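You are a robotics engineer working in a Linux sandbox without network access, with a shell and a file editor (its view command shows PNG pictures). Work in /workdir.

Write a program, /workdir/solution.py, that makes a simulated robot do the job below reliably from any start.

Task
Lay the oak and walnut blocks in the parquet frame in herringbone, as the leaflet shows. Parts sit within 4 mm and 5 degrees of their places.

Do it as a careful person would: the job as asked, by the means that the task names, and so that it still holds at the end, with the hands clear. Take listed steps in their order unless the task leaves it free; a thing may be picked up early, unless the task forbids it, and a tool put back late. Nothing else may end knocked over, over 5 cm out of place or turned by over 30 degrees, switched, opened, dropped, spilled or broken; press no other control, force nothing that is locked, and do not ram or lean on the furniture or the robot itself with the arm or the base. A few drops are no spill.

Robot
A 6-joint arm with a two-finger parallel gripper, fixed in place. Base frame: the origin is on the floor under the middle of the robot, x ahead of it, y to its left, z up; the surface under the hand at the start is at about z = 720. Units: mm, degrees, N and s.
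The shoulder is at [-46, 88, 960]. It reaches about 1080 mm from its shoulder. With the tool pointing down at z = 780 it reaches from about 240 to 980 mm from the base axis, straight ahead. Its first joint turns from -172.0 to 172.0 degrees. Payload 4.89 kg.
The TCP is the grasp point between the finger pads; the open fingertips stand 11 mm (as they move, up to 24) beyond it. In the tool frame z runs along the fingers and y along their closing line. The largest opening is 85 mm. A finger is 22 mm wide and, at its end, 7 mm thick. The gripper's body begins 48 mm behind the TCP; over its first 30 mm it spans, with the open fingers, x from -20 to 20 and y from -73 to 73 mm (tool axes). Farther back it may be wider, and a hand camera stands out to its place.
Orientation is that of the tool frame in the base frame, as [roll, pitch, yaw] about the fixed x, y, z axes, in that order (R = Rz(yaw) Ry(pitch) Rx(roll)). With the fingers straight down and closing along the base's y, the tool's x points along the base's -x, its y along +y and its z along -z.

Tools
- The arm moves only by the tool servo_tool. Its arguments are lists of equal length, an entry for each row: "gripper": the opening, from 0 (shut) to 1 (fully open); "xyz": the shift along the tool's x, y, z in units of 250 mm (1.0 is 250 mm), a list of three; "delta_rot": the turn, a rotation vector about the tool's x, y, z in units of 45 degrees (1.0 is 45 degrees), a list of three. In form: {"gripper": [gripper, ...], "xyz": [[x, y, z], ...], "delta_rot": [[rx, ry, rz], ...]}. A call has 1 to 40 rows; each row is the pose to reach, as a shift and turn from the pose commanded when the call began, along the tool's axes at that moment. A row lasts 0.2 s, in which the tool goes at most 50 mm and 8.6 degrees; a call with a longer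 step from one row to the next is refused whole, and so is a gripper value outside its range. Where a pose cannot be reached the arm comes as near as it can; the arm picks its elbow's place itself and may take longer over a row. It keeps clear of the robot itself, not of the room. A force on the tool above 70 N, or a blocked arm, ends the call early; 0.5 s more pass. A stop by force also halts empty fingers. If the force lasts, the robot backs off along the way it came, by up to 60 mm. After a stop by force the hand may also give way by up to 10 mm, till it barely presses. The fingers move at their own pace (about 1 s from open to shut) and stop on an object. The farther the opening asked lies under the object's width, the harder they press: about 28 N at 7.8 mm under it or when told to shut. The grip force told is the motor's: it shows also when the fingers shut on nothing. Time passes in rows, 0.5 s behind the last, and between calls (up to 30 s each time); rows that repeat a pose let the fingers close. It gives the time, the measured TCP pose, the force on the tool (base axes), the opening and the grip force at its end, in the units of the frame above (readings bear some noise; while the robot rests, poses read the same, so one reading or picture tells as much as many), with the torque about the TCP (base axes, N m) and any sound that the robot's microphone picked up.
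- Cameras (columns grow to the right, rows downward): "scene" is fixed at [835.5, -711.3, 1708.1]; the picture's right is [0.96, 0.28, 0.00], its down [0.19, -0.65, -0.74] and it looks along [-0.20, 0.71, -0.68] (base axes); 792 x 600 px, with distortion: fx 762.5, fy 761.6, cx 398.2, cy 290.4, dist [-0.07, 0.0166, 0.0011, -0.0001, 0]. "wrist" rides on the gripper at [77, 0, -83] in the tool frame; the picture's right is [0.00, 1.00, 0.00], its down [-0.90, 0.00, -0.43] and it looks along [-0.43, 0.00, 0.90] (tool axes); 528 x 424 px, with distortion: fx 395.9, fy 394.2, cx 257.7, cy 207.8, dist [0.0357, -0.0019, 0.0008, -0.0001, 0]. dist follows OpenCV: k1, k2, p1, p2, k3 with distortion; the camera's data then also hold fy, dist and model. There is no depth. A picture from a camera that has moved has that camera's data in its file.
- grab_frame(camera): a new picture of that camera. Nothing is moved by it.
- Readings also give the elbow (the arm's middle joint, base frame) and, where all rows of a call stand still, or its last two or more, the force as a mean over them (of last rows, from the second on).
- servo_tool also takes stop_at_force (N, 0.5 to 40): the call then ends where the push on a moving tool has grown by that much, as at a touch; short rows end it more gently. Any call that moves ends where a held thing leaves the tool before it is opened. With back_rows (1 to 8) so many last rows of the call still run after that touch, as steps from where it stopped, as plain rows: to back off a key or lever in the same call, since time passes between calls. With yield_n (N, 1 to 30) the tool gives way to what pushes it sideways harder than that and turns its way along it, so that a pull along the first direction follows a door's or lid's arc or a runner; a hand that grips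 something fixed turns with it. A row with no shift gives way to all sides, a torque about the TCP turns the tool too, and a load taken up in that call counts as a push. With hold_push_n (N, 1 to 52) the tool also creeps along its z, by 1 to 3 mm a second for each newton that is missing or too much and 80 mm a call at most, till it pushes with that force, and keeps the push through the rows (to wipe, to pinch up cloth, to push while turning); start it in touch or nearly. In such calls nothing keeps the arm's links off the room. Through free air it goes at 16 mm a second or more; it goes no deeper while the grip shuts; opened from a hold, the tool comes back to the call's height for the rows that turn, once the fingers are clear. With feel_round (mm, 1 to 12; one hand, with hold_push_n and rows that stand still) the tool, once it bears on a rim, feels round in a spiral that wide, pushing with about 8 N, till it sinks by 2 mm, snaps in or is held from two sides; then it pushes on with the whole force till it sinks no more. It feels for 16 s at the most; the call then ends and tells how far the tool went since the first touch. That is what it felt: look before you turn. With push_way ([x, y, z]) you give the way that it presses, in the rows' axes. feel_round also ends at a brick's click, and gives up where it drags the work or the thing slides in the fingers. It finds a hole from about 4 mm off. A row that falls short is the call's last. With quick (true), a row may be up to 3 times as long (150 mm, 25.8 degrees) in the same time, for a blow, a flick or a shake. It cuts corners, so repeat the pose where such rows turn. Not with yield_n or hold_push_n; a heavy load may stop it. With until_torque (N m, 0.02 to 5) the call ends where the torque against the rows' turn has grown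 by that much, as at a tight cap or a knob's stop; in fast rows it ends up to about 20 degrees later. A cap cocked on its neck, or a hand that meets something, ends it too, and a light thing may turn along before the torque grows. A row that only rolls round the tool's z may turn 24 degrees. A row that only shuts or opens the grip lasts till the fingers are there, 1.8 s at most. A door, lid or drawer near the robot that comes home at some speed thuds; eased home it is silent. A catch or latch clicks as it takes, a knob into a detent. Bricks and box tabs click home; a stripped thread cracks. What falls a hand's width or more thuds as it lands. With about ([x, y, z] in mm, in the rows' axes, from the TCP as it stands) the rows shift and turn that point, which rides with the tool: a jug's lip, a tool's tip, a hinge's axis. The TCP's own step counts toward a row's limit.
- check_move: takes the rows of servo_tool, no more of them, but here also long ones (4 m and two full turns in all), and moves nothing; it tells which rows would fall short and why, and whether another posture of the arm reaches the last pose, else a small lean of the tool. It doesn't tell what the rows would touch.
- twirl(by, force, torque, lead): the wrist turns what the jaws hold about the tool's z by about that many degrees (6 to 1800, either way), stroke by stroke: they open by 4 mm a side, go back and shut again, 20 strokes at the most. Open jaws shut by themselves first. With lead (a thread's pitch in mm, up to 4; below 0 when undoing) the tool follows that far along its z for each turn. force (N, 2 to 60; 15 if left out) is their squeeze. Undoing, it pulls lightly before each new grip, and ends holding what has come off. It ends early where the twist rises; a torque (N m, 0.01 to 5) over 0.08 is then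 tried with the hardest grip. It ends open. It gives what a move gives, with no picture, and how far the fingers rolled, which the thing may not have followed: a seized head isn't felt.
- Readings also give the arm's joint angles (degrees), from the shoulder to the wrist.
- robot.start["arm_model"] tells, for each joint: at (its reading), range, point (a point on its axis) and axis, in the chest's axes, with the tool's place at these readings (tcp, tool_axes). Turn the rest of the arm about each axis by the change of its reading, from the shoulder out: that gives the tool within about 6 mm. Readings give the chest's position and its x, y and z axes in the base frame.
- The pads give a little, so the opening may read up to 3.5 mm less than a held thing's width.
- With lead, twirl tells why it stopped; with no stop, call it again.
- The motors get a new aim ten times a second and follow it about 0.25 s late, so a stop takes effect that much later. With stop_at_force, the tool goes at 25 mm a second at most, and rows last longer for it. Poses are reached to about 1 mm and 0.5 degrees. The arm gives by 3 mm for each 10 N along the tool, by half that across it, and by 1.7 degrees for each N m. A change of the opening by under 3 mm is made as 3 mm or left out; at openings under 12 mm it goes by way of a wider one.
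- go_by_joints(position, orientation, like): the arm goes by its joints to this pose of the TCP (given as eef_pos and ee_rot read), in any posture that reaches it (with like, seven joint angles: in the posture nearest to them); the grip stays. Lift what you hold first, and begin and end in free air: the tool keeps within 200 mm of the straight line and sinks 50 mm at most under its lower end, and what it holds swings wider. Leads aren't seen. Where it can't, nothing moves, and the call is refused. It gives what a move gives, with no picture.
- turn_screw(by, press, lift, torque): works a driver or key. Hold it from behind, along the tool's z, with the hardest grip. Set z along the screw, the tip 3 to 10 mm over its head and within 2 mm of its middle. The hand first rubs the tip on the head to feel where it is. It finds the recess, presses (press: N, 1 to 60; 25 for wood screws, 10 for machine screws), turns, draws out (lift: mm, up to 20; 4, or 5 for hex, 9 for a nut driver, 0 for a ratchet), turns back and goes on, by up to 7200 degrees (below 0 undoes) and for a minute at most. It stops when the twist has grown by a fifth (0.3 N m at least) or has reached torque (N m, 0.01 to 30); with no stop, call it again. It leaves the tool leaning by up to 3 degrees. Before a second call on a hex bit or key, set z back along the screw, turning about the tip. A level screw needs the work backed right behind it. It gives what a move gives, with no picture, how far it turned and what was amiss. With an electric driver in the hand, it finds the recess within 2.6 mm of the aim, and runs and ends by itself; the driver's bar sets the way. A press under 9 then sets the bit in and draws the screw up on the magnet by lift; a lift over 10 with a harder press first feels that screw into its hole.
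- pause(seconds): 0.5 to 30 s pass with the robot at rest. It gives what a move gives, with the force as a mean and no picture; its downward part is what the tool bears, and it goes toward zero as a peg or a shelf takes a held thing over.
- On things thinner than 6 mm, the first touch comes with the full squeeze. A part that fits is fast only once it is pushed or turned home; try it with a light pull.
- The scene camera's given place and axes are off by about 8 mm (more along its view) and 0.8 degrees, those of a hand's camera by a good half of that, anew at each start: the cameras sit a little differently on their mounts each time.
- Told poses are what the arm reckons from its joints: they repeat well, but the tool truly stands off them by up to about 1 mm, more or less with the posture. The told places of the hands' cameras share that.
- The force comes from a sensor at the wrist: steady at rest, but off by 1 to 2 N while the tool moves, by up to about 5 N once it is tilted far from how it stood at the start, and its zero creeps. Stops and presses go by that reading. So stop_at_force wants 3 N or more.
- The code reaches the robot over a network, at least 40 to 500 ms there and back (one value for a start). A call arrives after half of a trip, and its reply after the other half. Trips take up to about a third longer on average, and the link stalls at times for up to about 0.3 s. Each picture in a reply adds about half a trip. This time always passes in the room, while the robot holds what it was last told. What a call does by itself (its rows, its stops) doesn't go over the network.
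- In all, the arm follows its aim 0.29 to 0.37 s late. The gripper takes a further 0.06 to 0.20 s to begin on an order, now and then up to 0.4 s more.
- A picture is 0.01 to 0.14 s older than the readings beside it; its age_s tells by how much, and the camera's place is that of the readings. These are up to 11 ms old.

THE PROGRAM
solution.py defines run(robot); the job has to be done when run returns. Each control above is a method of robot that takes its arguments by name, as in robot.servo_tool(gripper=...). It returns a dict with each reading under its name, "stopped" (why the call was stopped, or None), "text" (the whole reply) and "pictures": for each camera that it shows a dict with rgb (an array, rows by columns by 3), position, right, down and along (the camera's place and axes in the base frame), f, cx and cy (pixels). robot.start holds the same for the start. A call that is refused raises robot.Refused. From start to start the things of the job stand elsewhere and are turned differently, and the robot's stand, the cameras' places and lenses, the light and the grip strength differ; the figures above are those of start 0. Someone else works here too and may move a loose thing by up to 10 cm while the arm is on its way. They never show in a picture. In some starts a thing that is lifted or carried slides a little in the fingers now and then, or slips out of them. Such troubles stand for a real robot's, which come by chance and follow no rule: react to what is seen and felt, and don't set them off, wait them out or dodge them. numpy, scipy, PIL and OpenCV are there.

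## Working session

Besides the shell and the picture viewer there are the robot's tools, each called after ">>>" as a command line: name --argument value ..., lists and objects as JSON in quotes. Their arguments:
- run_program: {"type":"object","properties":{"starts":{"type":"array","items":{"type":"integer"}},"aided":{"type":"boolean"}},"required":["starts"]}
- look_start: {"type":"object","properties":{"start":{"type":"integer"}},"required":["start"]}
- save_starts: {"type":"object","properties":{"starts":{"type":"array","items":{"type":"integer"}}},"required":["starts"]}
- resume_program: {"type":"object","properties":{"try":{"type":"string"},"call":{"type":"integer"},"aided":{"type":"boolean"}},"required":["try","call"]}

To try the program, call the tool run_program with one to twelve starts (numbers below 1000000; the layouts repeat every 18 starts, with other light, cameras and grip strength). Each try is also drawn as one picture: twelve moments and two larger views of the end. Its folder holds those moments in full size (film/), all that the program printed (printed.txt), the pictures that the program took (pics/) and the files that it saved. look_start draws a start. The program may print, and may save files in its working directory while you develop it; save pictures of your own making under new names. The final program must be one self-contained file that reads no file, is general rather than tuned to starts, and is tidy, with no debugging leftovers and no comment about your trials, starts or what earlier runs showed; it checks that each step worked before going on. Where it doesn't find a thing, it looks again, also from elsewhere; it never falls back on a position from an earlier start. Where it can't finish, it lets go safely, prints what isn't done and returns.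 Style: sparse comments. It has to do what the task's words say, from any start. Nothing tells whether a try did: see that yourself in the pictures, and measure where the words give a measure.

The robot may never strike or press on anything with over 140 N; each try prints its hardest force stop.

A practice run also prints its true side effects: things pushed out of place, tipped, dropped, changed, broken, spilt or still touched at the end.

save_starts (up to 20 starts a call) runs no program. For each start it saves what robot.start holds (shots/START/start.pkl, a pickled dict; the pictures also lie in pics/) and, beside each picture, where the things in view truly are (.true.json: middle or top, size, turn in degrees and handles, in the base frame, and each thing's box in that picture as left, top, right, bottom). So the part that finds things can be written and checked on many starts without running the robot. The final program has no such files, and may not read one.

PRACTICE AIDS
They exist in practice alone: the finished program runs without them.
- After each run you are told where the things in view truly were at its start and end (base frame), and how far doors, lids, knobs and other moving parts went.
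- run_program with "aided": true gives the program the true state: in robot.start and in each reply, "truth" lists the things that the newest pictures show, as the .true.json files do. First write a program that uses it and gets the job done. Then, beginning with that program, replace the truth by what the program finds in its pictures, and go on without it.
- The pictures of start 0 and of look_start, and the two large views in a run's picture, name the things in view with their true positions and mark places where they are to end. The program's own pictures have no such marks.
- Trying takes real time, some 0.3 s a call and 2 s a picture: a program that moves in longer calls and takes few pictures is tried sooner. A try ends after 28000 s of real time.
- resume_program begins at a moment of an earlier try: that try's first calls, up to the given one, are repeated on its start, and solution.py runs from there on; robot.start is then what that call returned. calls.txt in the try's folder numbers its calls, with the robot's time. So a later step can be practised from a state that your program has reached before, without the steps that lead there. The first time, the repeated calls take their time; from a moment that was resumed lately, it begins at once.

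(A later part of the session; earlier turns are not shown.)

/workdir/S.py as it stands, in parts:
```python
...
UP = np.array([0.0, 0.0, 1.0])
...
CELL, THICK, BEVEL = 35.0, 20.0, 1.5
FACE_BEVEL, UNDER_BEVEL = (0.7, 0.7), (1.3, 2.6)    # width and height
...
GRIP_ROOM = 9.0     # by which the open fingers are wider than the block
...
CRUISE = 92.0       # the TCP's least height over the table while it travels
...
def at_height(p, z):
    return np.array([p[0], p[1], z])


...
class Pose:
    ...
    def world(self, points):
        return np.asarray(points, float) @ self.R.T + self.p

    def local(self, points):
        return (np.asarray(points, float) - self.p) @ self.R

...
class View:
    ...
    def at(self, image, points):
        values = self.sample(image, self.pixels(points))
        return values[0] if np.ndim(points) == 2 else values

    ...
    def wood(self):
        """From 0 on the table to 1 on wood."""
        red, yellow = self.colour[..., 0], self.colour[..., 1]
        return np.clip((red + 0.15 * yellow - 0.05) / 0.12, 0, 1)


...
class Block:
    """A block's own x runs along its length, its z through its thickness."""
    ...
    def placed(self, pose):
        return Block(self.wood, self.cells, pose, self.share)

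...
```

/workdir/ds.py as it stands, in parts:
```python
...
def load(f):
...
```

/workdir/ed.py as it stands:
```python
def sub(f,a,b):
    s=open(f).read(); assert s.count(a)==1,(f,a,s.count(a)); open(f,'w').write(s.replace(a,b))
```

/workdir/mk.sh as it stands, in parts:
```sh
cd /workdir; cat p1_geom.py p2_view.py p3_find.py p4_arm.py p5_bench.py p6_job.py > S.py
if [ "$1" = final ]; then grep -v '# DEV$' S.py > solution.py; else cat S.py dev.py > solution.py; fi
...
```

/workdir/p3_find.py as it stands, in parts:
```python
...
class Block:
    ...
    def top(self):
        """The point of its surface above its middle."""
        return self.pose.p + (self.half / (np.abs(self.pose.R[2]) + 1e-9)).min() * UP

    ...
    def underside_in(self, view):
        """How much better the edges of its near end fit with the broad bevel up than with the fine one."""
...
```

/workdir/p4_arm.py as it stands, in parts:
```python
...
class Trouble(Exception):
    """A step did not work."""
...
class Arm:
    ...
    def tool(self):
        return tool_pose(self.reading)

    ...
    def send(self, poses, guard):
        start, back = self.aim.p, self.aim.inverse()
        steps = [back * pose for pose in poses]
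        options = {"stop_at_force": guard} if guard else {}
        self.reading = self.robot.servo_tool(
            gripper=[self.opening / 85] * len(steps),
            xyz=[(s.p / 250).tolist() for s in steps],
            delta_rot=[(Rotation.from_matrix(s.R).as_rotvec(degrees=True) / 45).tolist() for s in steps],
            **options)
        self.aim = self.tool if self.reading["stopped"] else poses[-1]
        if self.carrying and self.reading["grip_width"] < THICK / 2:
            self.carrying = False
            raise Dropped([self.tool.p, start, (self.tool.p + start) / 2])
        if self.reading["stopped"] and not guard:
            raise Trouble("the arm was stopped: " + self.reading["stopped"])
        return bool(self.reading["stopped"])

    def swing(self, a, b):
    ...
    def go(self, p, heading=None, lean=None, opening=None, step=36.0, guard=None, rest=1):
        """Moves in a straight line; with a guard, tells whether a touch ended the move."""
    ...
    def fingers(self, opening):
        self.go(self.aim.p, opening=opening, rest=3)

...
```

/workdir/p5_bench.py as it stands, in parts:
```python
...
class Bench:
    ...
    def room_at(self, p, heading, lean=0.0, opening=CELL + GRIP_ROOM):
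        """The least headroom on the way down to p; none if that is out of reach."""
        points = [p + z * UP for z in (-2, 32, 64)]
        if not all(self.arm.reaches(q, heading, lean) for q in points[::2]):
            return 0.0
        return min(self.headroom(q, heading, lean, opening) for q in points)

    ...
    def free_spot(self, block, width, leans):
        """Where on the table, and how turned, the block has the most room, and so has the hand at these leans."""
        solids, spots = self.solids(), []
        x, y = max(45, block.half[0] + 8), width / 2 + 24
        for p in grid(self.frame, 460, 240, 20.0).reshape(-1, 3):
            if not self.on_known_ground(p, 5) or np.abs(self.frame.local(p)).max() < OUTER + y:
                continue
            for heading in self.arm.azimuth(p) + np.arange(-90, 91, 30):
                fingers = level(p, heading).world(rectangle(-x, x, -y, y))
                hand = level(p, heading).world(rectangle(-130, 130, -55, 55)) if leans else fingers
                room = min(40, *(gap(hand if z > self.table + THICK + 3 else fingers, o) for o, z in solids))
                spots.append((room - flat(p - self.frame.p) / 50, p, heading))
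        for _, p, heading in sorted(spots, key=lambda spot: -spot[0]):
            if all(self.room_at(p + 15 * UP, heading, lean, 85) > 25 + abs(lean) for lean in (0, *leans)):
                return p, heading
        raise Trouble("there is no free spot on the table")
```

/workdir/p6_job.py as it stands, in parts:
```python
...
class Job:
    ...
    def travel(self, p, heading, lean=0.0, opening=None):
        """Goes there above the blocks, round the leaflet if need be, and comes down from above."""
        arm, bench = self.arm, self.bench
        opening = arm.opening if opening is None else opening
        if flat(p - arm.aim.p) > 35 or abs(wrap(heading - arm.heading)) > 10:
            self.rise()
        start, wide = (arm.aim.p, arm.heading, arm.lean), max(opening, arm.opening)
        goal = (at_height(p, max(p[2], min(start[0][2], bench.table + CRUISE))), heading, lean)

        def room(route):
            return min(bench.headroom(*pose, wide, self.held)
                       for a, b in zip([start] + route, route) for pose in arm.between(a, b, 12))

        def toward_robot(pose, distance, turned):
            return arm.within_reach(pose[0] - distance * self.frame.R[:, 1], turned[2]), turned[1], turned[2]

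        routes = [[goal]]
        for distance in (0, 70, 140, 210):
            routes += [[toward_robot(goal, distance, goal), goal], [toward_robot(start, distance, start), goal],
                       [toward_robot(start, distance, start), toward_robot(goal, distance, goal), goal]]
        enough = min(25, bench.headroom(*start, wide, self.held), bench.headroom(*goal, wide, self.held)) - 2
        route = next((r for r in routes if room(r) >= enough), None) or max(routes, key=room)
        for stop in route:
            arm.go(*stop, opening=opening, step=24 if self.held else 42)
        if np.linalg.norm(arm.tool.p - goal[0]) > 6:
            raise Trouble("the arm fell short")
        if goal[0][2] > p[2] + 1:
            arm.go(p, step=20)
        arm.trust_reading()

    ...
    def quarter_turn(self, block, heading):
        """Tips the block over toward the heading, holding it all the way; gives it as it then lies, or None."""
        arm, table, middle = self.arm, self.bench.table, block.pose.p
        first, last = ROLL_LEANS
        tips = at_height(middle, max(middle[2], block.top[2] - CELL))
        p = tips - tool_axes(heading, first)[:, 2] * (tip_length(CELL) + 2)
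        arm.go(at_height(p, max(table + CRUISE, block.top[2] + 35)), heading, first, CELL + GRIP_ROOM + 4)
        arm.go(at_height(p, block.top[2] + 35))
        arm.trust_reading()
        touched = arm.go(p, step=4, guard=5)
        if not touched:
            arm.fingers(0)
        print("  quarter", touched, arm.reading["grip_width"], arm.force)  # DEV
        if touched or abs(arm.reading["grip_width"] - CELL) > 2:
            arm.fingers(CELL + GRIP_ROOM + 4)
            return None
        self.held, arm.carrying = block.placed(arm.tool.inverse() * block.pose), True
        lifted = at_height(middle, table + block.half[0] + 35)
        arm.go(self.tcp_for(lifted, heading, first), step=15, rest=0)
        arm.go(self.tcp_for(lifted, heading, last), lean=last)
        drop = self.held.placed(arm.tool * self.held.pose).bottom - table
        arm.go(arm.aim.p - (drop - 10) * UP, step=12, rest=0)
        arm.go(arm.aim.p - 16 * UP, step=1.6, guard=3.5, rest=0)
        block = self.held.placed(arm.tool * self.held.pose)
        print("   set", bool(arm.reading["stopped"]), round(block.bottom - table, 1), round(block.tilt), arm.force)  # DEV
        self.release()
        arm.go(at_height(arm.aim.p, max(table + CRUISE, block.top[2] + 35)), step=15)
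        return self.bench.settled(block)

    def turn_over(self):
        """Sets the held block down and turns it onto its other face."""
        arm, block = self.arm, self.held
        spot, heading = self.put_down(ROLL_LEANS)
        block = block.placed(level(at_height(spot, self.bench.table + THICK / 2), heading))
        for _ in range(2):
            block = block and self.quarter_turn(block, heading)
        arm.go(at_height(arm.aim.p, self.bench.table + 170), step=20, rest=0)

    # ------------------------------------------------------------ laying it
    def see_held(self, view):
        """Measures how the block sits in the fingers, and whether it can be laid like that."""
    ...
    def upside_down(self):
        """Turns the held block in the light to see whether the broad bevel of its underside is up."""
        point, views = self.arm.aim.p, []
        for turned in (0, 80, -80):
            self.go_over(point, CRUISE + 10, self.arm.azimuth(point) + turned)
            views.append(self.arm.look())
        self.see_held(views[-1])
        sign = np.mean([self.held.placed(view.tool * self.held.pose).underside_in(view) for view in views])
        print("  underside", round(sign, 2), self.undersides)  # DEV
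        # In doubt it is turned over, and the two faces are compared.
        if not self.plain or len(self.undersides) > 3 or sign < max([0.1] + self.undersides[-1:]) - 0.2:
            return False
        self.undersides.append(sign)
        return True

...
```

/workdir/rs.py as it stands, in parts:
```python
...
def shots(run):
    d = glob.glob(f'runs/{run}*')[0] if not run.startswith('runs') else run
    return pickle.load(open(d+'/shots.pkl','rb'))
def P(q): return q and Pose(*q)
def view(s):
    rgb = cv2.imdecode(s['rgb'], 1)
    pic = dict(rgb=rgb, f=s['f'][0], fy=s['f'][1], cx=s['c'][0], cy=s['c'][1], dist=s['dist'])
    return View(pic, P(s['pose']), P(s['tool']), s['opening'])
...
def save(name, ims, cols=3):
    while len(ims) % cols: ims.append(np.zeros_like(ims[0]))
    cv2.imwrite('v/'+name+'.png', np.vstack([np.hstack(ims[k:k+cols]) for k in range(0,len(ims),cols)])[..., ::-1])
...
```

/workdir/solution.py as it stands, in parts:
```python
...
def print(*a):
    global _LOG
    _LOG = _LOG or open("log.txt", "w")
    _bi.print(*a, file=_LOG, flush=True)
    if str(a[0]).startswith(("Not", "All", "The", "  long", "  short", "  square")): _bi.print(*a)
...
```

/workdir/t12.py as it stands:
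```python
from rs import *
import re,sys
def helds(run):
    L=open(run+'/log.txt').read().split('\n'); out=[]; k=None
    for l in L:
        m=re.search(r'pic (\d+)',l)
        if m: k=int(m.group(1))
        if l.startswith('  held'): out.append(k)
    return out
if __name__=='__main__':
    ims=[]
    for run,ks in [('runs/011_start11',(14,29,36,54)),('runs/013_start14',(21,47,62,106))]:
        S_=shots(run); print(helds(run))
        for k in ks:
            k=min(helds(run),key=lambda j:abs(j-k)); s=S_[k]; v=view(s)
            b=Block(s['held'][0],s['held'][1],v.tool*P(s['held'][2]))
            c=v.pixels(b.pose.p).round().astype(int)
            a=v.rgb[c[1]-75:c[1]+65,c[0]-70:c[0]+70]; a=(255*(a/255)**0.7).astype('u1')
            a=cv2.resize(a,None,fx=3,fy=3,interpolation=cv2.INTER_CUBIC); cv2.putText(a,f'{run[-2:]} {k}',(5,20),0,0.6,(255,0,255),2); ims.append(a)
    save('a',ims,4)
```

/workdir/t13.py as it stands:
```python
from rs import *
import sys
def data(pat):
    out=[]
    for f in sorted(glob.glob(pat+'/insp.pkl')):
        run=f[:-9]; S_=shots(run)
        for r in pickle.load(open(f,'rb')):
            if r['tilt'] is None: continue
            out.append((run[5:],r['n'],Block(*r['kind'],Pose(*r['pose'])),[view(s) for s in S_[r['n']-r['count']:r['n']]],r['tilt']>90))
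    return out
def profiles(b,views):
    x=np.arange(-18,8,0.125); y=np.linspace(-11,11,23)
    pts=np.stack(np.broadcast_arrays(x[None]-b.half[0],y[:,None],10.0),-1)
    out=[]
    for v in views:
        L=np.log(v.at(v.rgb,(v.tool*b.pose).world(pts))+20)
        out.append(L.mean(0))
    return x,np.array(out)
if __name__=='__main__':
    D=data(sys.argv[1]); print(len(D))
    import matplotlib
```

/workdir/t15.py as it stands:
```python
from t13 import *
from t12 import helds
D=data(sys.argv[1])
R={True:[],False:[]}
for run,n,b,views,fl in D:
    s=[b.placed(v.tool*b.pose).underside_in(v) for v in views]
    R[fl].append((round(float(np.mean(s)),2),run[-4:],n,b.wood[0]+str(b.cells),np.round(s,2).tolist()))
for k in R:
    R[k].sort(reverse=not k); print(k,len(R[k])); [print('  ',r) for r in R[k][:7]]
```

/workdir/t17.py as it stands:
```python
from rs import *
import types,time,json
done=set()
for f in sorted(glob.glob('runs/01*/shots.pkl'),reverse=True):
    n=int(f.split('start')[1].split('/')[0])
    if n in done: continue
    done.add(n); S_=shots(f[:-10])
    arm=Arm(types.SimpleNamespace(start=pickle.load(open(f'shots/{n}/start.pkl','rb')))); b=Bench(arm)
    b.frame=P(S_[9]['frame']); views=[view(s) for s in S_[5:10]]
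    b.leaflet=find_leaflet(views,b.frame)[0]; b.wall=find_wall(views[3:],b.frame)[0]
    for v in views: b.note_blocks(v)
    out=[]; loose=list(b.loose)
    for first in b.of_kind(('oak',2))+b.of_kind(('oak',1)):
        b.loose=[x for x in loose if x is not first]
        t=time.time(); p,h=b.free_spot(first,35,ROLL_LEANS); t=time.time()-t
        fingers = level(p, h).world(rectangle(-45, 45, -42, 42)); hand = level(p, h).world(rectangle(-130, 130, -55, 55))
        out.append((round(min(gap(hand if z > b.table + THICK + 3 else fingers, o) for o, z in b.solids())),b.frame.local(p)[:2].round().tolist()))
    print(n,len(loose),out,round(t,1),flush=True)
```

>>> run_program --starts '[11,112,104]' --aided true

```text
start 11: the program ran to its end; ended at 1886 s after 933 calls; force stops 0; side effects: none; picture: runs/017_start11/film.png
truly, at the start (base frame, mm): short oak block middle [301.0, 528.0, 730.0], turned 53.0 degrees; square oak block middle [363.0, 422.0, 730.0], turned 125.0 degrees; long walnut block middle [700.0, 139.0, 730.0], turned -46.0 degrees; long walnut block middle [995.0, 325.0, 730.0], turned -59.0 degrees; long walnut block middle [871.0, 283.0, 730.0], turned 150.0 degrees; short walnut block middle [802.0, 74.0, 730.0], turned -50.0 degrees; square walnut block middle [735.0, 16.0, 730.0], turned 13.0 degrees; square oak block middle [597.0, 558.0, 730.0], turned 43.0 degrees; short oak block middle [399.0, 579.0, 730.0], turned 146.0 degrees; long oak block middle [456.0, 480.0, 730.0], turned -59.0 degrees; long oak block middle [256.0, 601.0, 730.0], turned -125.0 degrees; long oak block middle [448.0, 684.0, 730.0], turned -159.0 degrees; long oak block middle [537.0, 654.0, 730.0], turned 53.0 degrees;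 square walnut block middle [851.0, 146.0, 730.0], turned -141.0 degrees; short walnut block middle [960.0, 170.0, 730.0], turned 98.0 degrees; long walnut block middle [777.0, 200.0, 730.0], turned 129.0 degrees
truly, at the end (base frame, mm): short oak block middle [721.0, 342.0, 750.0], turned -45.0 degrees; square oak block middle [758.0, 354.0, 750.0], turned 135.0 degrees; long walnut block middle [660.0, 403.0, 750.0], turned 45.0 degrees; long walnut block middle [660.0, 254.0, 750.0], turned 46.0 degrees; long walnut block middle [561.0, 403.0, 750.0], turned -135.0 degrees; short walnut block middle [697.0, 391.0, 750.0], turned -135.0 degrees; square walnut block middle [586.0, 280.0, 750.0], turned 45.0 degrees; square oak block middle [610.0, 453.0, 750.0], turned -45.0 degrees; short oak block middle [647.0, 465.0, 750.0], turned 135.0 degrees; long oak block middle [685.0, 329.0, 750.0], turned 135.0 degrees; long oak block middle [537.0, 329.0, 750.0], turned 135.0 degrees; long oak block middle [586.0, 329.0, 750.0], turned 135.0 degrees; long oak block middle [635.0, 329.0, 750.0], turned -45.0 degrees; square walnut block middle [733.0, 379.0, 750.0], turned -135.0 degrees; short walnut block middle [623.0, 268.0, 750.0], turned 45.0 degrees; long walnut block middle [610.0, 403.0, 750.0], turned -135.0 degrees
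All 16 blocks are laid.
time 1885.1 creep [-0.   0.2] -0.07
worst xy, z, yaw, tilt [2.6 0.  1.2 0. ]

start 112: the program ran to its end; ended at 2222 s after 1116 calls; force stops 0; side effects: none; picture: runs/017_start112/film.png
truly, at the start (base frame, mm): short oak block middle [258.0, 545.0, 730.0], turned 80.0 degrees; square oak block middle [444.0, 571.0, 730.0], turned -31.0 degrees; long walnut block middle [576.0, 100.0, 730.0], turned -51.0 degrees; long walnut block middle [610.0, 167.0, 730.0], turned -45.0 degrees; long walnut block middle [736.0, 327.0, 730.0], turned 47.0 degrees; short walnut block middle [731.0, 163.0, 730.0], turned -103.0 degrees; square walnut block middle [824.0, 132.0, 730.0], turned -170.0 degrees; square oak block middle [331.0, 488.0, 730.0], turned -136.0 degrees; short oak block middle [227.0, 721.0, 730.0], turned 22.0 degrees; long oak block middle [283.0, 414.0, 730.0], turned -14.0 degrees; long oak block middle [87.0, 585.0, 730.0], turned -32.0 degrees; long oak block middle [390.0, 522.0, 730.0], turned -38.0 degrees; long oak block middle [311.0, 623.0, 730.0], turned 147.0 degrees; square walnut block middle [612.0, 8.0, 730.0], turned 32.0 degrees; short walnut block middle [714.0, -8.0, 730.0], turned 68.0 degrees; long walnut block middle [806.0, 287.0, 730.0], turned 31.0 degrees
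truly, at the end (base frame, mm): short oak block middle [506.0, 466.0, 750.0], turned -45.0 degrees; square oak block middle [617.0, 355.0, 750.0], turned -45.0 degrees; long walnut block middle [518.0, 404.0, 750.0], turned 45.0 degrees; long walnut block middle [519.0, 256.0, 750.0], turned 46.0 degrees; long walnut block middle [469.0, 404.0, 750.0], turned 45.0 degrees; short walnut block middle [555.0, 392.0, 750.0], turned 45.0 degrees; square walnut block middle [444.0, 279.0, 750.0], turned -135.0 degrees; square oak block middle [469.0, 454.0, 750.0], turned 135.0 degrees; short oak block middle [580.0, 343.0, 750.0], turned -45.0 degrees; long oak block middle [494.0, 330.0, 750.0], turned -45.0 degrees; long oak block middle [395.0, 330.0, 750.0], turned 135.0 degrees; long oak block middle [544.0, 330.0, 750.0], turned -45.0 degrees; long oak block middle [445.0, 330.0, 750.0], turned 135.0 degrees; square walnut block middle [592.0, 380.0, 750.0], turned 45.0 degrees; short walnut block middle [482.0, 268.0, 750.0], turned -135.0 degrees; long walnut block middle [420.0, 404.0, 750.0], turned 45.0 degrees
WRONG side short walnut block False 99
All 16 blocks are laid.
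time 2221.3 creep [-0.3  1.5] 0.25
worst xy, z, yaw, tilt [  2.1   0.    0.6 180. ]

start 104: the program ran to its end; ended at 407 s after 209 calls; force stops 0; side effects: none; picture: runs/017_start104/film.png
truly, at the start (base frame, mm): short oak block middle [253.0, 597.0, 730.0], turned -15.0 degrees; square oak block middle [300.0, 450.0, 730.0], turned 0.0 degrees; long walnut block middle [641.0, 151.0, 730.0], turned -56.0 degrees; long walnut block middle [823.0, 101.0, 730.0], turned -153.0 degrees; long walnut block middle [761.0, 208.0, 730.0], turned -12.0 degrees; short walnut block middle [720.0, 63.0, 730.0], turned 130.0 degrees; square walnut block middle [1027.0, 270.0, 730.0], turned 174.0 degrees; square oak block middle [542.0, 732.0, 730.0], turned 71.0 degrees; short oak block middle [394.0, 789.0, 730.0], turned -3.0 degrees; long oak block middle [382.0, 468.0, 730.0], turned -50.0 degrees; long oak block middle [456.0, 554.0, 730.0], turned -28.0 degrees; long oak block middle [349.0, 637.0, 730.0], turned -46.0 degrees; long oak block middle [493.0, 629.0, 730.0], turned -62.0 degrees; square walnut block middle [809.0, 290.0, 730.0], turned 173.0 degrees; short walnut block middle [902.0, 202.0, 730.0], turned 170.0 degrees; long walnut block middle [958.0, 381.0, 730.0], turned 34.0 degrees
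truly, at the end (base frame, mm): short oak block middle [613.0, 499.0, 750.0], turned -45.0 degrees; square oak block middle [574.0, 487.0, 750.0], turned -45.0 degrees; long walnut block middle [713.0, 189.0, 730.0], turned 35.0 degrees; long walnut block middle [823.0, 101.0, 730.0], turned -153.0 degrees; long walnut block middle [575.0, 438.0, 750.0], turned 45.0 degrees; short walnut block middle [720.0, 63.0, 730.0], turned 130.0 degrees; square walnut block middle [1027.0, 270.0, 730.0], turned 174.0 degrees; square oak block middle [542.0, 732.0, 730.0], turned 71.0 degrees; short oak block middle [394.0, 789.0, 730.0], turned -3.0 degrees; long oak block middle [382.0, 468.0, 730.0], turned -50.0 degrees; long oak block middle [456.0, 554.0, 730.0], turned -28.0 degrees; long oak block middle [349.0, 637.0, 730.0], turned -46.0 degrees; long oak block middle [493.0, 629.0, 730.0], turned -62.0 degrees; square walnut block middle [809.0, 290.0, 730.0], turned 173.0 degrees; short walnut block middle [902.0, 202.0, 730.0], turned 170.0 degrees; long walnut block middle [958.0, 381.0, 730.0], turned 34.0 degrees
The hand could not be taken clear: the arm fell short
Not done, as the arm fell short. Still to lay:
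  long walnut block at column 3, row 1
  long walnut block at column 1, row 3
  short walnut block at column 4, row 1
  square walnut block at column 5, row 1
  square oak block at column 6, row 1
  short oak block at column 5, row 2
  long oak block at column 4, row 3
  long oak block at column 3, row 4
  long oak block at column 2, row 5
  long oak block at column 1, row 6
  square walnut block at column 4, row 6
  short walnut block at column 5, row 5
  long walnut block at column 6, row 4
time 406.5 creep [0.1 0.2] -0.03
worst xy, z, yaw, tilt [329.5  20.   85.    0. ]
```

```bash
cd /workdir; tail -32 runs/017_start104/log.txt; grep -n -B12 -A4 "pic 98\]" runs/017_start112/log.txt | tail -30; python3 t15.py 'runs/017*'; ls runs/017_start104 runs/017_start104/film
```

```text
      [pic 39]
  held  [-0.5  0.8 -0.5] [ 0.  -0.6  0.2] 0.98 0.98
  underside 0.53 []
  side True 179
  put down [712. 190. 740.] -1
  quarter False 34.7 [ 0.04  0.37 -0.08]
   set True 1.3 90 [ 0.  -0.5  2.8]
  quarter False 34.7 [-0.28 -0.12  0.18]
   set True 0.8 0 [-0.3  0.   2.6]
('walnut', 2, 0, 3) 398.6
! trouble the arm fell short
('walnut', 2, 0, 3) 401.2
! trouble the arm fell short
('walnut', 2, 0, 3) 402.4
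! trouble the arm fell short
('walnut', 2, 0, 3) 403.7
! trouble the arm fell short
The hand could not be taken clear: the arm fell short
Not done, as the arm fell short. Still to lay:
  long walnut block at column 3, row 1
  long walnut block at column 1, row 3
  short walnut block at column 4, row 1
  square walnut block at column 5, row 1
  square oak block at column 6, row 1
  short oak block at column 5, row 2
  long oak block at column 4, row 3
  long oak block at column 3, row 4
  long oak block at column 2, row 5
  long oak block at column 1, row 6
  square walnut block at column 4, row 6
  short walnut block at column 5, row 5
  long walnut block at column 6, row 4
254-('walnut', 3, 0, 2) 945.9
255-      [pic 91]
256-  frame [-0.1  0.6] 0.03 0.9
257-      [pic 92]
258-      [pic 93]
259-      [pic 94]
260-      [pic 95]
261-  again short walnut block [-0.3  0.3 -0. ] 0.98 walnut
262-  grip short walnut block [663.9 183.2 729.7] True 35.0 False 34.9 [ 0.2  0.3 -0.2]
263-('walnut', 3, 0, 2) 971.6
264-      [pic 96]
265-      [pic 97]
266:      [pic 98]
267-  held SLID [-0.7  0.5  2. ] [0.  2.9 0.4] 0.84 0.98
268-  underside -0.58 []
269-  side False 180
270-      [pic 99]
runs/017_start104:
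calls.txt
film
film.png
insp.pkl
log.txt
pics
printed.txt
shots.pkl
solution.py

runs/017_start104/film:
00_0s.png
01_22s.png
02_40s.png
03_67s.png
04_92s.png
05_120s.png
06_148s.png
07_189s.png
08_237s.png
09_298s.png
10_355s.png
11_407s.pngTraceback (most recent call last):
  File "/workdir/t15.py", line 3, in <module>
    D=data(sys.argv[1])
  File "/workdir/t13.py", line 9, in data
    out.append((run[5:],r['n'],Block(*r['kind'],Pose(*r['pose'])),[view(s) for s in S_[r['n']-r['count']:r['n']]],r['tilt']>90))
                                                                                                                  ^^^^^^^^^^^^
TypeError: '>' not supported between instances of 'list' and 'int'
```

View /workdir/runs/017_start104/film.png

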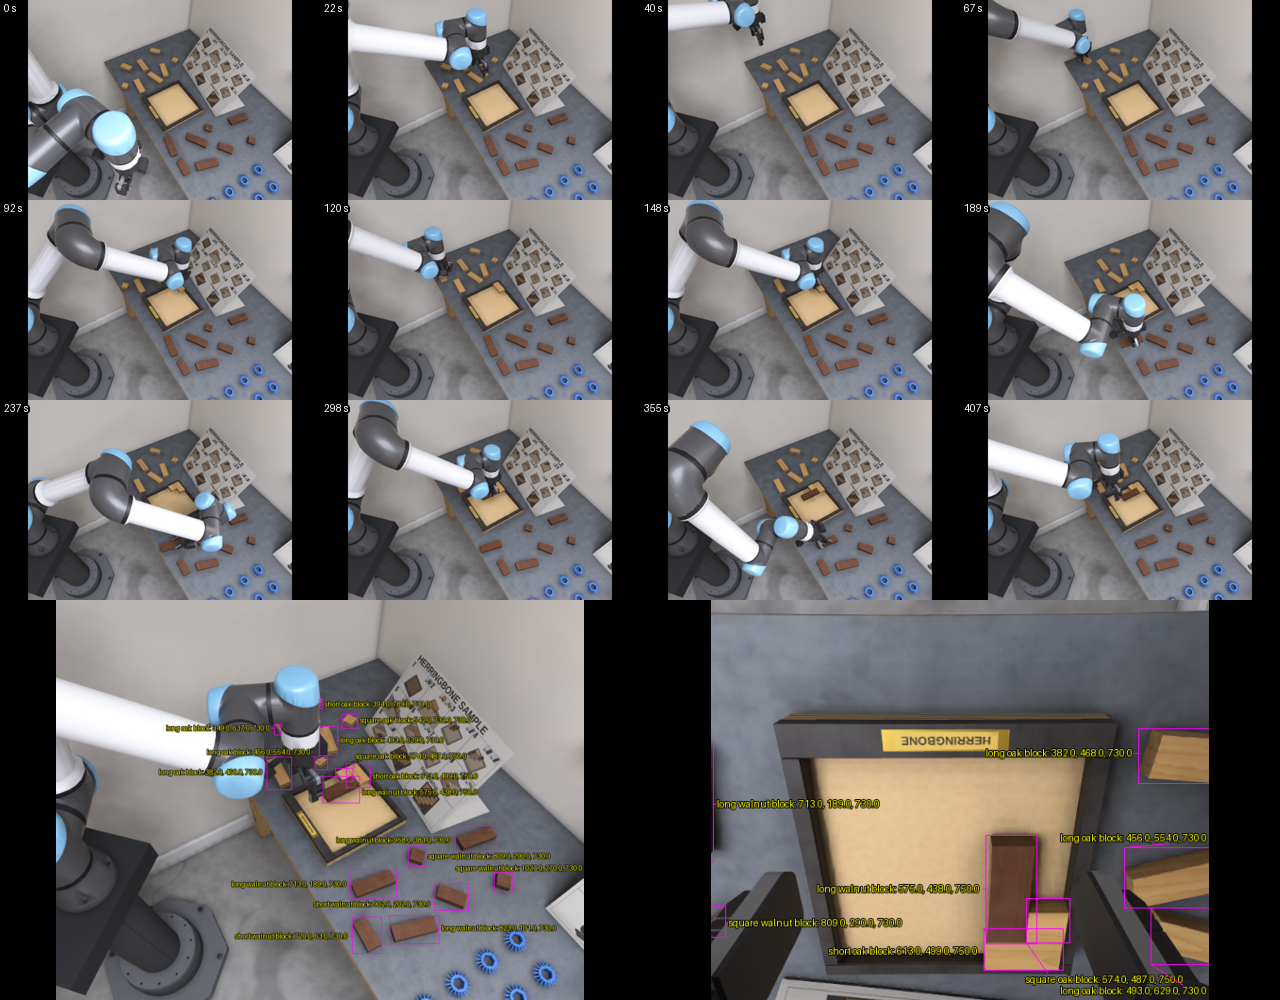

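```bash
cd /workdir && tail -22 runs/017_start104/calls.txt | tr '\n' ';'; cp solution.py old/sol017.py; cat S.py > solution.py; cat >> solution.py <<'E'

def run(robot):
    print(robot.start["text"][:900])
E
```

```text
188 366.9 s servo_tool;189 368.3 s servo_tool;190 370.6 s servo_tool;191 372.2 s servo_tool;192 374.2 s servo_tool;193 377.6 s servo_tool;194 378.9 s servo_tool;195 382.5 s servo_tool;196 384.5 s servo_tool;197 385.9 s servo_tool;198 389.5 s servo_tool;199 391.5 s servo_tool;200 393.8 s servo_tool;201 395.4 s servo_tool;202 397.6 s servo_tool;203 398.6 s servo_tool;204 401.2 s servo_tool;205 402.4 s servo_tool;206 403.7 s servo_tool;207 404.9 s servo_tool;208 406.5 s servo_tool;209 406.7 s grab_frame;
```

>>> resume_program --try "017_start104" --call 204

```text
start 104: the program ran to its end; ended at 401 s after 0 calls; force stops 0; side effects: none; picture: runs/018_start104/film.png
truly, at the start (base frame, mm): short oak block middle [253.0, 597.0, 730.0], turned -15.0 degrees; square oak block middle [300.0, 450.0, 730.0], turned 0.0 degrees; long walnut block middle [641.0, 151.0, 730.0], turned -56.0 degrees; long walnut block middle [823.0, 101.0, 730.0], turned -153.0 degrees; long walnut block middle [761.0, 208.0, 730.0], turned -12.0 degrees; short walnut block middle [720.0, 63.0, 730.0], turned 130.0 degrees; square walnut block middle [1027.0, 270.0, 730.0], turned 174.0 degrees; square oak block middle [542.0, 732.0, 730.0], turned 71.0 degrees; short oak block middle [394.0, 789.0, 730.0], turned -3.0 degrees; long oak block middle [382.0, 468.0, 730.0], turned -50.0 degrees; long oak block middle [456.0, 554.0, 730.0], turned -28.0 degrees; long oak block middle [349.0, 637.0, 730.0], turned -46.0 degrees; long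 oak block middle [493.0, 629.0, 730.0], turned -62.0 degrees; square walnut block middle [809.0, 290.0, 730.0], turned 173.0 degrees; short walnut block middle [902.0, 202.0, 730.0], turned 170.0 degrees; long walnut block middle [958.0, 381.0, 730.0], turned 34.0 degrees
truly, at the end (base frame, mm): short oak block middle [613.0, 499.0, 750.0], turned -45.0 degrees; square oak block middle [574.0, 487.0, 750.0], turned -45.0 degrees; long walnut block middle [713.0, 189.0, 730.0], turned 35.0 degrees; long walnut block middle [823.0, 101.0, 730.0], turned -153.0 degrees; long walnut block middle [575.0, 438.0, 750.0], turned 45.0 degrees; short walnut block middle [720.0, 63.0, 730.0], turned 130.0 degrees; square walnut block middle [1027.0, 270.0, 730.0], turned 174.0 degrees; square oak block middle [542.0, 732.0, 730.0], turned 71.0 degrees; long oak block middle [456.0, 554.0, 730.0], turned -28.0 degrees; long oak block middle [493.0, 629.0, 730.0], turned -62.0 degrees; square walnut block middle [809.0, 290.0, 730.0], turned 173.0 degrees; short walnut block middle [902.0, 202.0, 730.0], turned 170.0 degrees; long walnut block middle [958.0, 381.0, 730.0], turned 34.0 degrees; parquet frame middle [595.0, 383.0, 736.0], turned -45.0 degrees; parquet leaflet middle [796.0, 598.0, 853.0], turned -54.0 degrees
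time: 401.2
eef_pos: [568.0, 359.4, 865.6]
ee_rot: [180.0, 0.1, -135.1]
ft_force: [-0.1, -0.2, 0.1]
torque: [0.03, -0.01, -0.02]
grip_width: 84.9
grasp_force: 0.0
joint angles: [22.8, 26.7, 0.0, 99.5, 126.4, 90.0, -22.1]
elbow: [233.1, 80.9, 1340.1]
joints allow a turn about the tool's z of: [190.0, -150.0]
chest position: [-0.3, 0.1, 960.0]
chest axes: [[1.0, 0.0001, 0.0], [-0.0001, 1.0, 0.0], [0.0, 0.0, 1.0]]
```

>>> resume_program --try "017_start104" --call 203

```text
start 104: the program ran to its end; ended at 399 s after 0 calls; force stops 0; side effects: none; picture: runs/019_start104/film.png
truly, at the start (base frame, mm): short oak block middle [253.0, 597.0, 730.0], turned -15.0 degrees; square oak block middle [300.0, 450.0, 730.0], turned 0.0 degrees; long walnut block middle [641.0, 151.0, 730.0], turned -56.0 degrees; long walnut block middle [823.0, 101.0, 730.0], turned -153.0 degrees; long walnut block middle [761.0, 208.0, 730.0], turned -12.0 degrees; short walnut block middle [720.0, 63.0, 730.0], turned 130.0 degrees; square walnut block middle [1027.0, 270.0, 730.0], turned 174.0 degrees; square oak block middle [542.0, 732.0, 730.0], turned 71.0 degrees; short oak block middle [394.0, 789.0, 730.0], turned -3.0 degrees; long oak block middle [382.0, 468.0, 730.0], turned -50.0 degrees; long oak block middle [456.0, 554.0, 730.0], turned -28.0 degrees; long oak block middle [349.0, 637.0, 730.0], turned -46.0 degrees; long oak block middle [493.0, 629.0, 730.0], turned -62.0 degrees; square walnut block middle [809.0, 290.0, 730.0], turned 173.0 degrees; short walnut block middle [902.0, 202.0, 730.0], turned 170.0 degrees; long walnut block middle [958.0, 381.0, 730.0], turned 34.0 degrees
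truly, at the end (base frame, mm): short oak block middle [613.0, 499.0, 750.0], turned -45.0 degrees; square oak block middle [574.0, 487.0, 750.0], turned -45.0 degrees; long walnut block middle [713.0, 189.0, 730.0], turned 35.0 degrees; long walnut block middle [823.0, 101.0, 730.0], turned -153.0 degrees; long walnut block middle [575.0, 438.0, 750.0], turned 45.0 degrees; short walnut block middle [720.0, 63.0, 730.0], turned 130.0 degrees; square walnut block middle [1027.0, 270.0, 730.0], turned 174.0 degrees; square oak block middle [542.0, 732.0, 730.0], turned 71.0 degrees; short oak block middle [394.0, 789.0, 730.0], turned -3.0 degrees; long oak block middle [382.0, 468.0, 730.0], turned -50.0 degrees; long oak block middle [456.0, 554.0, 730.0], turned -28.0 degrees; long oak block middle [349.0, 637.0, 730.0], turned -46.0 degrees; long oak block middle [493.0, 629.0, 730.0], turned -62.0 degrees; square walnut block middle [809.0, 290.0, 730.0], turned 173.0 degrees; short walnut block middle [902.0, 202.0, 730.0], turned 170.0 degrees; long walnut block middle [958.0, 381.0, 730.0], turned 34.0 degrees
time: 398.6
eef_pos: [740.3, 210.5, 820.8]
ee_rot: [179.9, -49.7, -145.0]
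ft_force: [-0.3, -0.5, 1.5]
torque: [0.16, -0.19, -0.14]
grip_width: 43.7
grasp_force: 0.0
joint angles: [12.1, 82.7, 0.0, 1.8, 37.1, 107.2, -15.2]
elbow: [471.1, 95.9, 1014.1]
out of reach, approached as far as the arm can: row 1 (row 1: joint 3 at its end (1 is at the shoulder); short by 10.0 mm and 0.0 degrees)
joints allow a turn about the tool's z of: [190.0, -160.0]
chest position: [-0.2, 0.1, 960.0]
chest axes: [[1.0, 0.0, 0.0], [0.0, 1.0, 0.0], [0.0, 0.0, 1.0]]
```

```bash
cd /workdir && sed -i "s/if r\['tilt'\] is None: continue/if not isinstance(r['tilt'],(int,float)): continue/" t13.py && python3 t15.py 'runs/017*' && python3 - <<'E'
from rs import *
S_=shots('runs/017_start112'); ims=[]
for k in (96,97,98,99):
    s=S_[k]; v=view(s); a=(255*(v.rgb[90:330,170:370]/255)**0.6).astype('u1')
    ims.append(cv2.resize(a,None,fx=2,fy=2,interpolation=cv2.INTER_CUBIC))
save('a',ims,4)
E
```

```text
True 10
   (-0.58, 't112', 99, 'w2', [-0.7, -0.47, -0.58])
   (-0.04, 't112', 29, 'o2', [0.21, -0.17, -0.15])
   (0.28, 'rt11', 73, 'w2', [0.23, 0.18, 0.42])
   (0.28, 't112', 226, 'w3', [0.47, 0.15, 0.21])
   (0.3, 'rt11', 186, 'w3', [0.55, 0.15, 0.2])
   (0.41, 't112', 199, 'w2', [0.65, 0.45, 0.13])
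   (0.53, 't104', 40, 'w3', [0.61, 0.58, 0.4])
False 48
   (-0.24, 't112', 166, 'o3', [-0.27, -0.22, -0.24])
   (-0.31, 'rt11', 129, 'o3', [-0.14, -0.64, -0.15])
   (-0.37, 't112', 85, 'w3', [-0.73, -0.07, -0.32])
   (-0.4, 't112', 220, 'w2', [-0.2, -0.77, -0.22])
   (-0.4, 't112', 21, 'o2', [-0.11, -0.83, -0.26])
   (-0.4, 'rt11', 143, 'o3', [-0.38, -0.56, -0.28])
   (-0.41, 'rt11', 167, 'w2', [-0.25, -0.71, -0.26])
```

View /workdir/v/a.png

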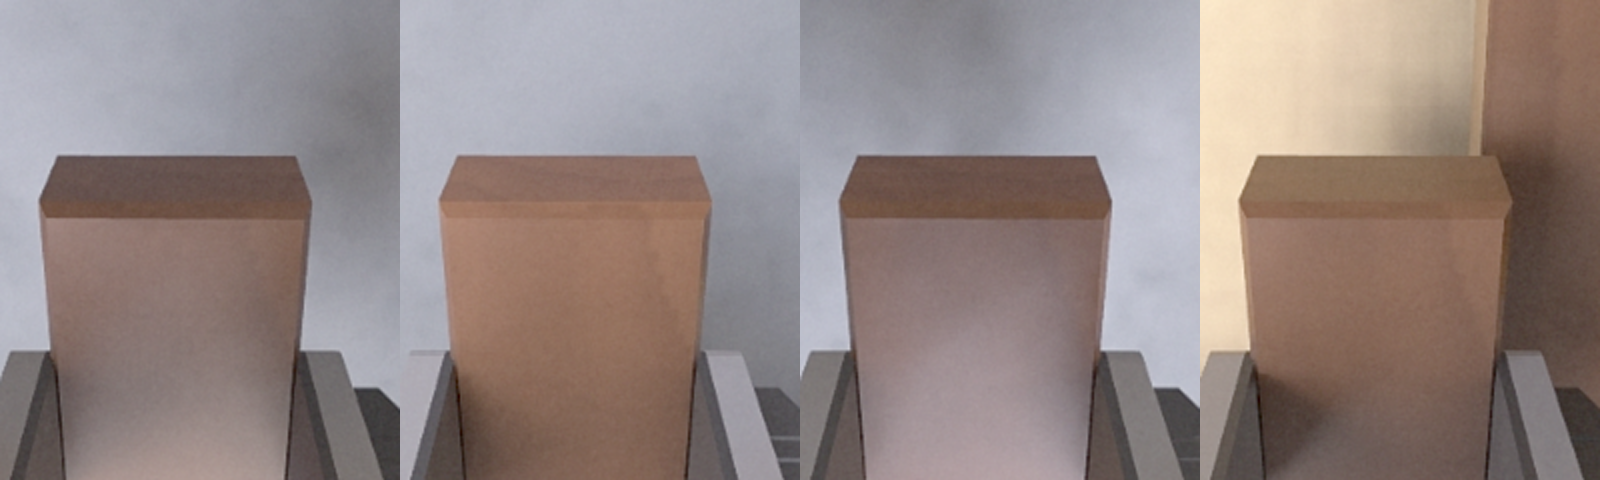

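```bash
cd /workdir && grep -h "held SLID" runs/01*/log.txt | sed 's/ \+/ /g; s/held SLID//' | tr '\n' '|'; echo; grep -h "  held" runs/01*/log.txt | wc -l
cat > t18.py <<'E'
from rs import *
import sys
def data(pat):
    out=[]
    for f in sorted(glob.glob(pat+'/insp.pkl')):
        run=f[:-9]; S_=shots(run)
        for r in pickle.load(open(f,'rb')):
            if not isinstance(r['tilt'],(int,float)): continue
            ss=S_[r['n']-r['count']:r['n']]
            out.append((run[5:],r['n'],Block(*r['kind'],P(ss[0]['held'][2])),Block(*r['kind'],Pose(*r['pose'])),[view(s) for s in ss],r['tilt']>90))
    return out
def prof(self,view,w=4):
    eye, x = self.pose.local(view.pose.p) - self.half * [-1, 0, 1], np.arange(-16, 7, 0.1)
    points = np.stack(np.broadcast_arrays(x - self.half[0], np.linspace(-11, 11, 23)[:, None], THICK / 2), -1)
    light = np.log(view.at(view.rgb, self.pose.world(points)) + 20).mean(0)
    return eye,x,light
def score(pr,wb,k=0.1,mode=0,w=4):
    fits=[]; eye,x=pr[0][:2]
    st=np.array([np.linalg.norm(l[w:]-l[:-w],axis=1) for _,_,l in pr]); x=x[w//2:-w//2]
    st=st/(st+k)
    if mode>=1: st=st.mean(0,keepdims=True)
    for upper, lower in ((UNDER_BEVEL, FACE_BEVEL), (FACE_BEVEL, UNDER_BEVEL)):
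        inset, depth = np.array([(upper[0], 0), (0, upper[1]), (0, THICK - lower[1]), (lower[0], THICK)]).T
        seen = eye[0] + (inset - eye[0]) * eye[2] / (eye[2] + depth)
        edges = np.r_[seen[:2], seen[:2].mean(), seen[2:].min()] + np.arange(-3, 3, 0.1)[:, None]
        fits.append(np.mean([(np.interp(edges, x, s)@[1,1,-0.5*(mode==2),wb]).max() for s in st]))
    return fits[0]-fits[1]
if __name__=='__main__':
    D=data('runs/0[12]*')
    PR=[([prof(b0.placed(v.tool*b0.pose),v) for v in vs],[prof(b1.placed(v.tool*b1.pose),v) for v in vs],fl,(run,n,b0.wood[0],b0.cells)) for run,n,b0,b1,vs,fl in D]
    pickle.dump(PR,open('pr.pkl','wb'))
    for src in (0,1):
      for mode in (0,1,2):
        for k in (0.1,0.05):
          for wb in (1,0.5,0):
            s=np.array([score(p[src],wb,k,mode) for p in PR]); f=np.array([p[2] for p in PR])
            print(src,mode,k,wb,np.sort(s[f])[:3].round(2),np.sort(s[~f])[::-1][:3].round(2),round((s[f].mean()-s[~f].mean())/(s[f].std()+s[~f].std()),2))
E
python3 t18.py
```

```text
  [0.1 0.7 0.5] [ 0. -3.8 -0.1] 0.7 0.97|  [-4.2 0.4 0.8] [-0. -0.8 -0.8] 0.85 0.98|  [-7.8 0.2 2.5] [ 0.1 -13.1 -0.5] 0.57 0.85|  [-0.6 0.3 0.9] [-0. -4.3 -0. ] 0.7 0.97|  [ 1.1 0.2 -1.2] [-0. 0.1 0.1] 0.82 0.98|  [ 0.7 0. -0.7] [ 0. -3.1 -0.2] 0.84 0.97|  [ 0.4 0.1 -0.5] [ 0. -4.1 -0.2] 0.84 0.97|  [ 0. 0.5 -2.5] [-0. 0.1 -0.2] 0.82 0.98|  [-7.2 -0.2 2.9] [ 0. -5.3 -0.5] 0.85 0.98|  [-0.9 0.3 -1.5] [-0. -4.6 0.2] 0.7 0.97|  [-0.1 0.3 -3.7] [-0. -0.1 -0.1] 0.78 0.98|  [ 0.1 0.2 -3.7] [ 0. -0.3 -0. ] 0.82 0.98|  [ 0.1 -0. -3.2] [-0. 0.1 0. ] 0.82 0.98|  [-0.4 0.1 0.1] [-0. -3.8 0.1] 0.7 0.97|  [-0.3 0.1 -3.2] [-0. 3.5 -0. ] 0.78 0.98|  [ 1.1 0.4 -1.7] [ 0. -0.4 -0. ] 0.84 0.97|  [-0.5 0.6 1.6] [0. 2.4 0.3] 0.82 0.97|  [-0.7 0.5 2. ] [0. 2.9 0.4]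 0.84 0.98|
534
0 0 0.1 1 [0.18 0.36 0.39] [-0.25 -0.3  -0.3 ] 4.18
0 0 0.1 0.5 [0.19 0.36 0.39] [-0.29 -0.32 -0.32] 4.27
0 0 0.1 0 [0.1  0.17 0.18] [-0.02 -0.05 -0.06] 2.56
0 0 0.05 1 [0.2  0.39 0.41] [-0.27 -0.38 -0.38] 4.83
0 0 0.05 0.5 [0.2  0.37 0.38] [-0.35 -0.39 -0.4 ] 4.99
0 0 0.05 0 [0.19 0.19 0.21] [-0.01 -0.08 -0.16] 3.1
0 1 0.1 1 [0.18 0.36 0.39] [-0.25 -0.29 -0.31] 4.09
0 1 0.1 0.5 [0.19 0.39 0.4 ] [-0.28 -0.29 -0.31] 4.29
0 1 0.1 0 [0.1  0.11 0.19] [ 0.06  0.   -0.05] 2.5
0 1 0.05 1 [0.2  0.39 0.42] [-0.23 -0.36 -0.37] 4.66
0 1 0.05 0.5 [0.2  0.38 0.42] [-0.32 -0.35 -0.37] 4.86
0 1 0.05 0 [0.2  0.22 0.23] [ 0.   -0.07 -0.11] 3.14
0 2 0.1 1 [0.17 0.41 0.43] [-0.29 -0.31 -0.31] 4.02
0 2 0.1 0.5 [0.18 0.36 0.43] [-0.21 -0.24 -0.31] 3.99
0 2 0.1 0 [0.18 0.22 0.26] [0.2  0.09 0.07] 2.33
0 2 0.05 1 [0.18 0.28 0.45] [-0.3  -0.33 -0.35] 4.21
0 2 0.05 0.5 [0.19 0.23 0.45] [-0.26 -0.3  -0.3 ] 4.14
0 2 0.05 0 [0.17 0.21 0.33] [0.12 0.1  0.02] 2.71
1 0 0.1 1 [-0.58 -0.04  0.28] [-0.24 -0.31 -0.31] 2.48
1 0 0.1 0.5 [-0.17  0.07  0.25] [-0.3  -0.3  -0.32] 3.14
1 0 0.1 0 [0.04 0.09 0.18] [ 0.03 -0.   -0.01] 2.37
1 0 0.05 1 [-0.46 -0.01  0.33] [-0.27 -0.34 -0.38] 2.93
1 0 0.05 0.5 [-0.06  0.13  0.29] [-0.35 -0.37 -0.38] 3.85
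1 0 0.05 0 [0.02 0.15 0.18] [-0.07 -0.09 -0.13] 2.82
1 1 0.1 1 [-0.59 -0.06  0.28] [-0.23 -0.31 -0.32] 2.42
1 1 0.1 0.5 [-0.16  0.18  0.3 ] [-0.3  -0.3  -0.32] 3.28
1 1 0.1 0 [0.01 0.1  0.16] [0.04 0.01 0.01] 2.33
1 1 0.05 1 [-0.47  0.04  0.34] [-0.24 -0.34 -0.37] 2.91
1 1 0.05 0.5 [-0.06  0.26  0.38] [-0.34 -0.35 -0.35] 3.94
1 1 0.05 0 [-0.    0.18  0.19] [-0.05 -0.09 -0.11] 2.84
1 2 0.1 1 [-0.57 -0.08  0.3 ] [-0.32 -0.32 -0.33] 2.56
1 2 0.1 0.5 [-0.15  0.17  0.31] [-0.21 -0.22 -0.23] 3.07
1 2 0.1 0 [0.19 0.23 0.23] [0.18 0.12 0.11] 2.18
1 2 0.05 1 [-0.43  0.01  0.36] [-0.34 -0.35 -0.36] 2.92
1 2 0.05 0.5 [-0.01  0.24  0.3 ] [-0.23 -0.28 -0.31] 3.52
1 2 0.05 0 [0.18 0.21 0.31] [0.1  0.1  0.09] 2.6
```

```bash
cd /workdir && python3 - <<'E'
from ed import sub
sub('p3_find.py','''np.arange(-3, 3, 0.1)[:, None]
            fits.append(np.interp(edges, x[2:-2], steps / (steps + 0.1)).sum(1).max())''','''np.arange(-4, 4, 0.1)[:, None]
            fits.append((np.interp(edges, x[2:-2], steps / (steps + 0.05)) @ [1, 1, 0.5]).max())''')
sub('p6_job.py','''        self.see_held(views[-1])
        sign = np.mean([self.held.placed(view.tool * self.held.pose).underside_in(view) for view in views])
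''','''        sign = np.mean([self.held.placed(view.tool * self.held.pose).underside_in(view) for view in views])
        self.see_held(views[-1])
''')
sub('p6_job.py','max([0.1] + self','max([0.05] + self')
sub('p6_job.py','''        if np.linalg.norm(arm.tool.p - goal[0]) > 6:
            raise Trouble("the arm fell short")
''','')
sub('p4_arm.py','''        self.aim = self.tool if self.reading["stopped"] else poses[-1]
''','''        stopped, miss = self.reading["stopped"], np.linalg.norm(self.tool.p - poses[-1].p)
        short = "short by" in self.reading["text"] or miss > 15
        if not stopped and (short or miss > 3): print("! miss", short, round(miss, 1), len(poses))  # DEV
        self.aim = self.tool if stopped or short else poses[-1]
''')
sub('p4_arm.py','''        if self.reading["stopped"] and not guard:
            raise Trouble("the arm was stopped: " + self.reading["stopped"])
        return bool(self.reading["stopped"])
''','''        if stopped and not guard:
            raise Trouble("the arm was stopped: " + stopped)
        if short and not stopped and miss > 6:
            raise Trouble("the arm fell short")
        return bool(stopped)
''')
sub('p6_job.py','''            arm.fingers(CELL + GRIP_ROOM + 4)
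            return None
''','''            arm.fingers(CELL + GRIP_ROOM + 4)
            arm.go(at_height(p, max(table + CRUISE, block.top[2] + 35)), step=15)
            return None
''')
sub('p6_job.py','''        arm.go(at_height(arm.aim.p, self.bench.table + 170), step=20, rest=0)
''','''        arm.go(arm.aim.p + 20 * UP, lean=0)
''')
sub('p5_bench.py','''            if all(self.room_at(p + 15 * UP, heading, lean, 85) > 25 + abs(lean) for lean in (0, *leans)):
''','''            if all(self.room_at(p + z * UP, heading, lean, 85) > 25 + abs(lean) for lean in (0, *leans) for z in (10, 80)):
''')
sub('p5_bench.py','''            if all(self.room_at(p + z * UP, heading, lean, 85) > 25 + abs(lean) for lean in (0, *leans) for z in (10, 80)):
''','''            if all(self.room_at(p + z * UP, heading, lean, 85) > 25 + abs(lean)
                   for lean in (0, *leans) for z in (10, 80)):
''')
E
bash mk.sh; grep -n "def quarter_turn" -A42 p6_job.py; python3 t17.py | cut -c1-150
```

```text
322:    def quarter_turn(self, block, heading):
323-        """Tips the block over toward the heading, holding it all the way; gives it as it then lies, or None."""
324-        arm, table, middle = self.arm, self.bench.table, block.pose.p
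325-        first, last = ROLL_LEANS
326-        tips = at_height(middle, max(middle[2], block.top[2] - CELL))
327-        p = tips - tool_axes(heading, first)[:, 2] * (tip_length(CELL) + 2)
328-        arm.go(at_height(p, max(table + CRUISE, block.top[2] + 35)), heading, first, CELL + GRIP_ROOM + 4)
329-        arm.go(at_height(p, block.top[2] + 35))
330-        arm.trust_reading()
331-        touched = arm.go(p, step=4, guard=5)
332-        if not touched:
333-            arm.fingers(0)
334-        print("  quarter", touched, arm.reading["grip_width"], arm.force)  # DEV
335-        if touched or abs(arm.reading["grip_width"] - CELL) > 2:
336-            arm.fingers(CELL + GRIP_ROOM + 4)
337-            arm.go(at_height(p, max(table + CRUISE, block.top[2] + 35)), step=15)
338-            return None
339-        self.held, arm.carrying = block.placed(arm.tool.inverse() * block.pose), True
340-        lifted = at_height(middle, table + block.half[0] + 35)
341-        arm.go(self.tcp_for(lifted, heading, first), step=15, rest=0)
342-        arm.go(self.tcp_for(lifted, heading, last), lean=last)
343-        drop = self.held.placed(arm.tool * self.held.pose).bottom - table
344-        arm.go(arm.aim.p - (drop - 10) * UP, step=12, rest=0)
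345-        arm.go(arm.aim.p - 16 * UP, step=1.6, guard=3.5, rest=0)
346-        block = self.held.placed(arm.tool * self.held.pose)
347-        print("   set", bool(arm.reading["stopped"]), round(block.bottom - table, 1), round(block.tilt), arm.force)  # DEV
348-        self.release()
349-        arm.go(at_height(arm.aim.p, max(table + CRUISE, block.top[2] + 35)), step=15)
350-        return self.bench.settled(block)
351-
352-    def turn_over(self):
353-        """Sets the held block down and turns it onto its other face."""
354-        arm, block = self.arm, self.held
355-        spot, heading = self.put_down(ROLL_LEANS)
356-        block = block.placed(level(at_height(spot, self.bench.table + THICK / 2), heading))
357-        for _ in range(2):
358-            block = block and self.quarter_turn(block, heading)
359-        arm.go(arm.aim.p + 20 * UP, lean=0)
360-
361-    # ------------------------------------------------------------ laying it
362-
363-    def see_held(self, view):
364-        """Measures how the block sits in the fingers, and whether it can be laid like that."""Traceback (most recent call last):
  File "/workdir/t17.py", line 8, in <module>
    arm=Arm(types.SimpleNamespace(start=pickle.load(open(f'shots/{n}/start.pkl','rb')))); b=Bench(arm)
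                                                    ~~~~^^^^^^^^^^^^^^^^^^^^^^^^^^^^^
FileNotFoundError: [Errno 2] No such file or directory: 'shots/112/start.pkl'
```

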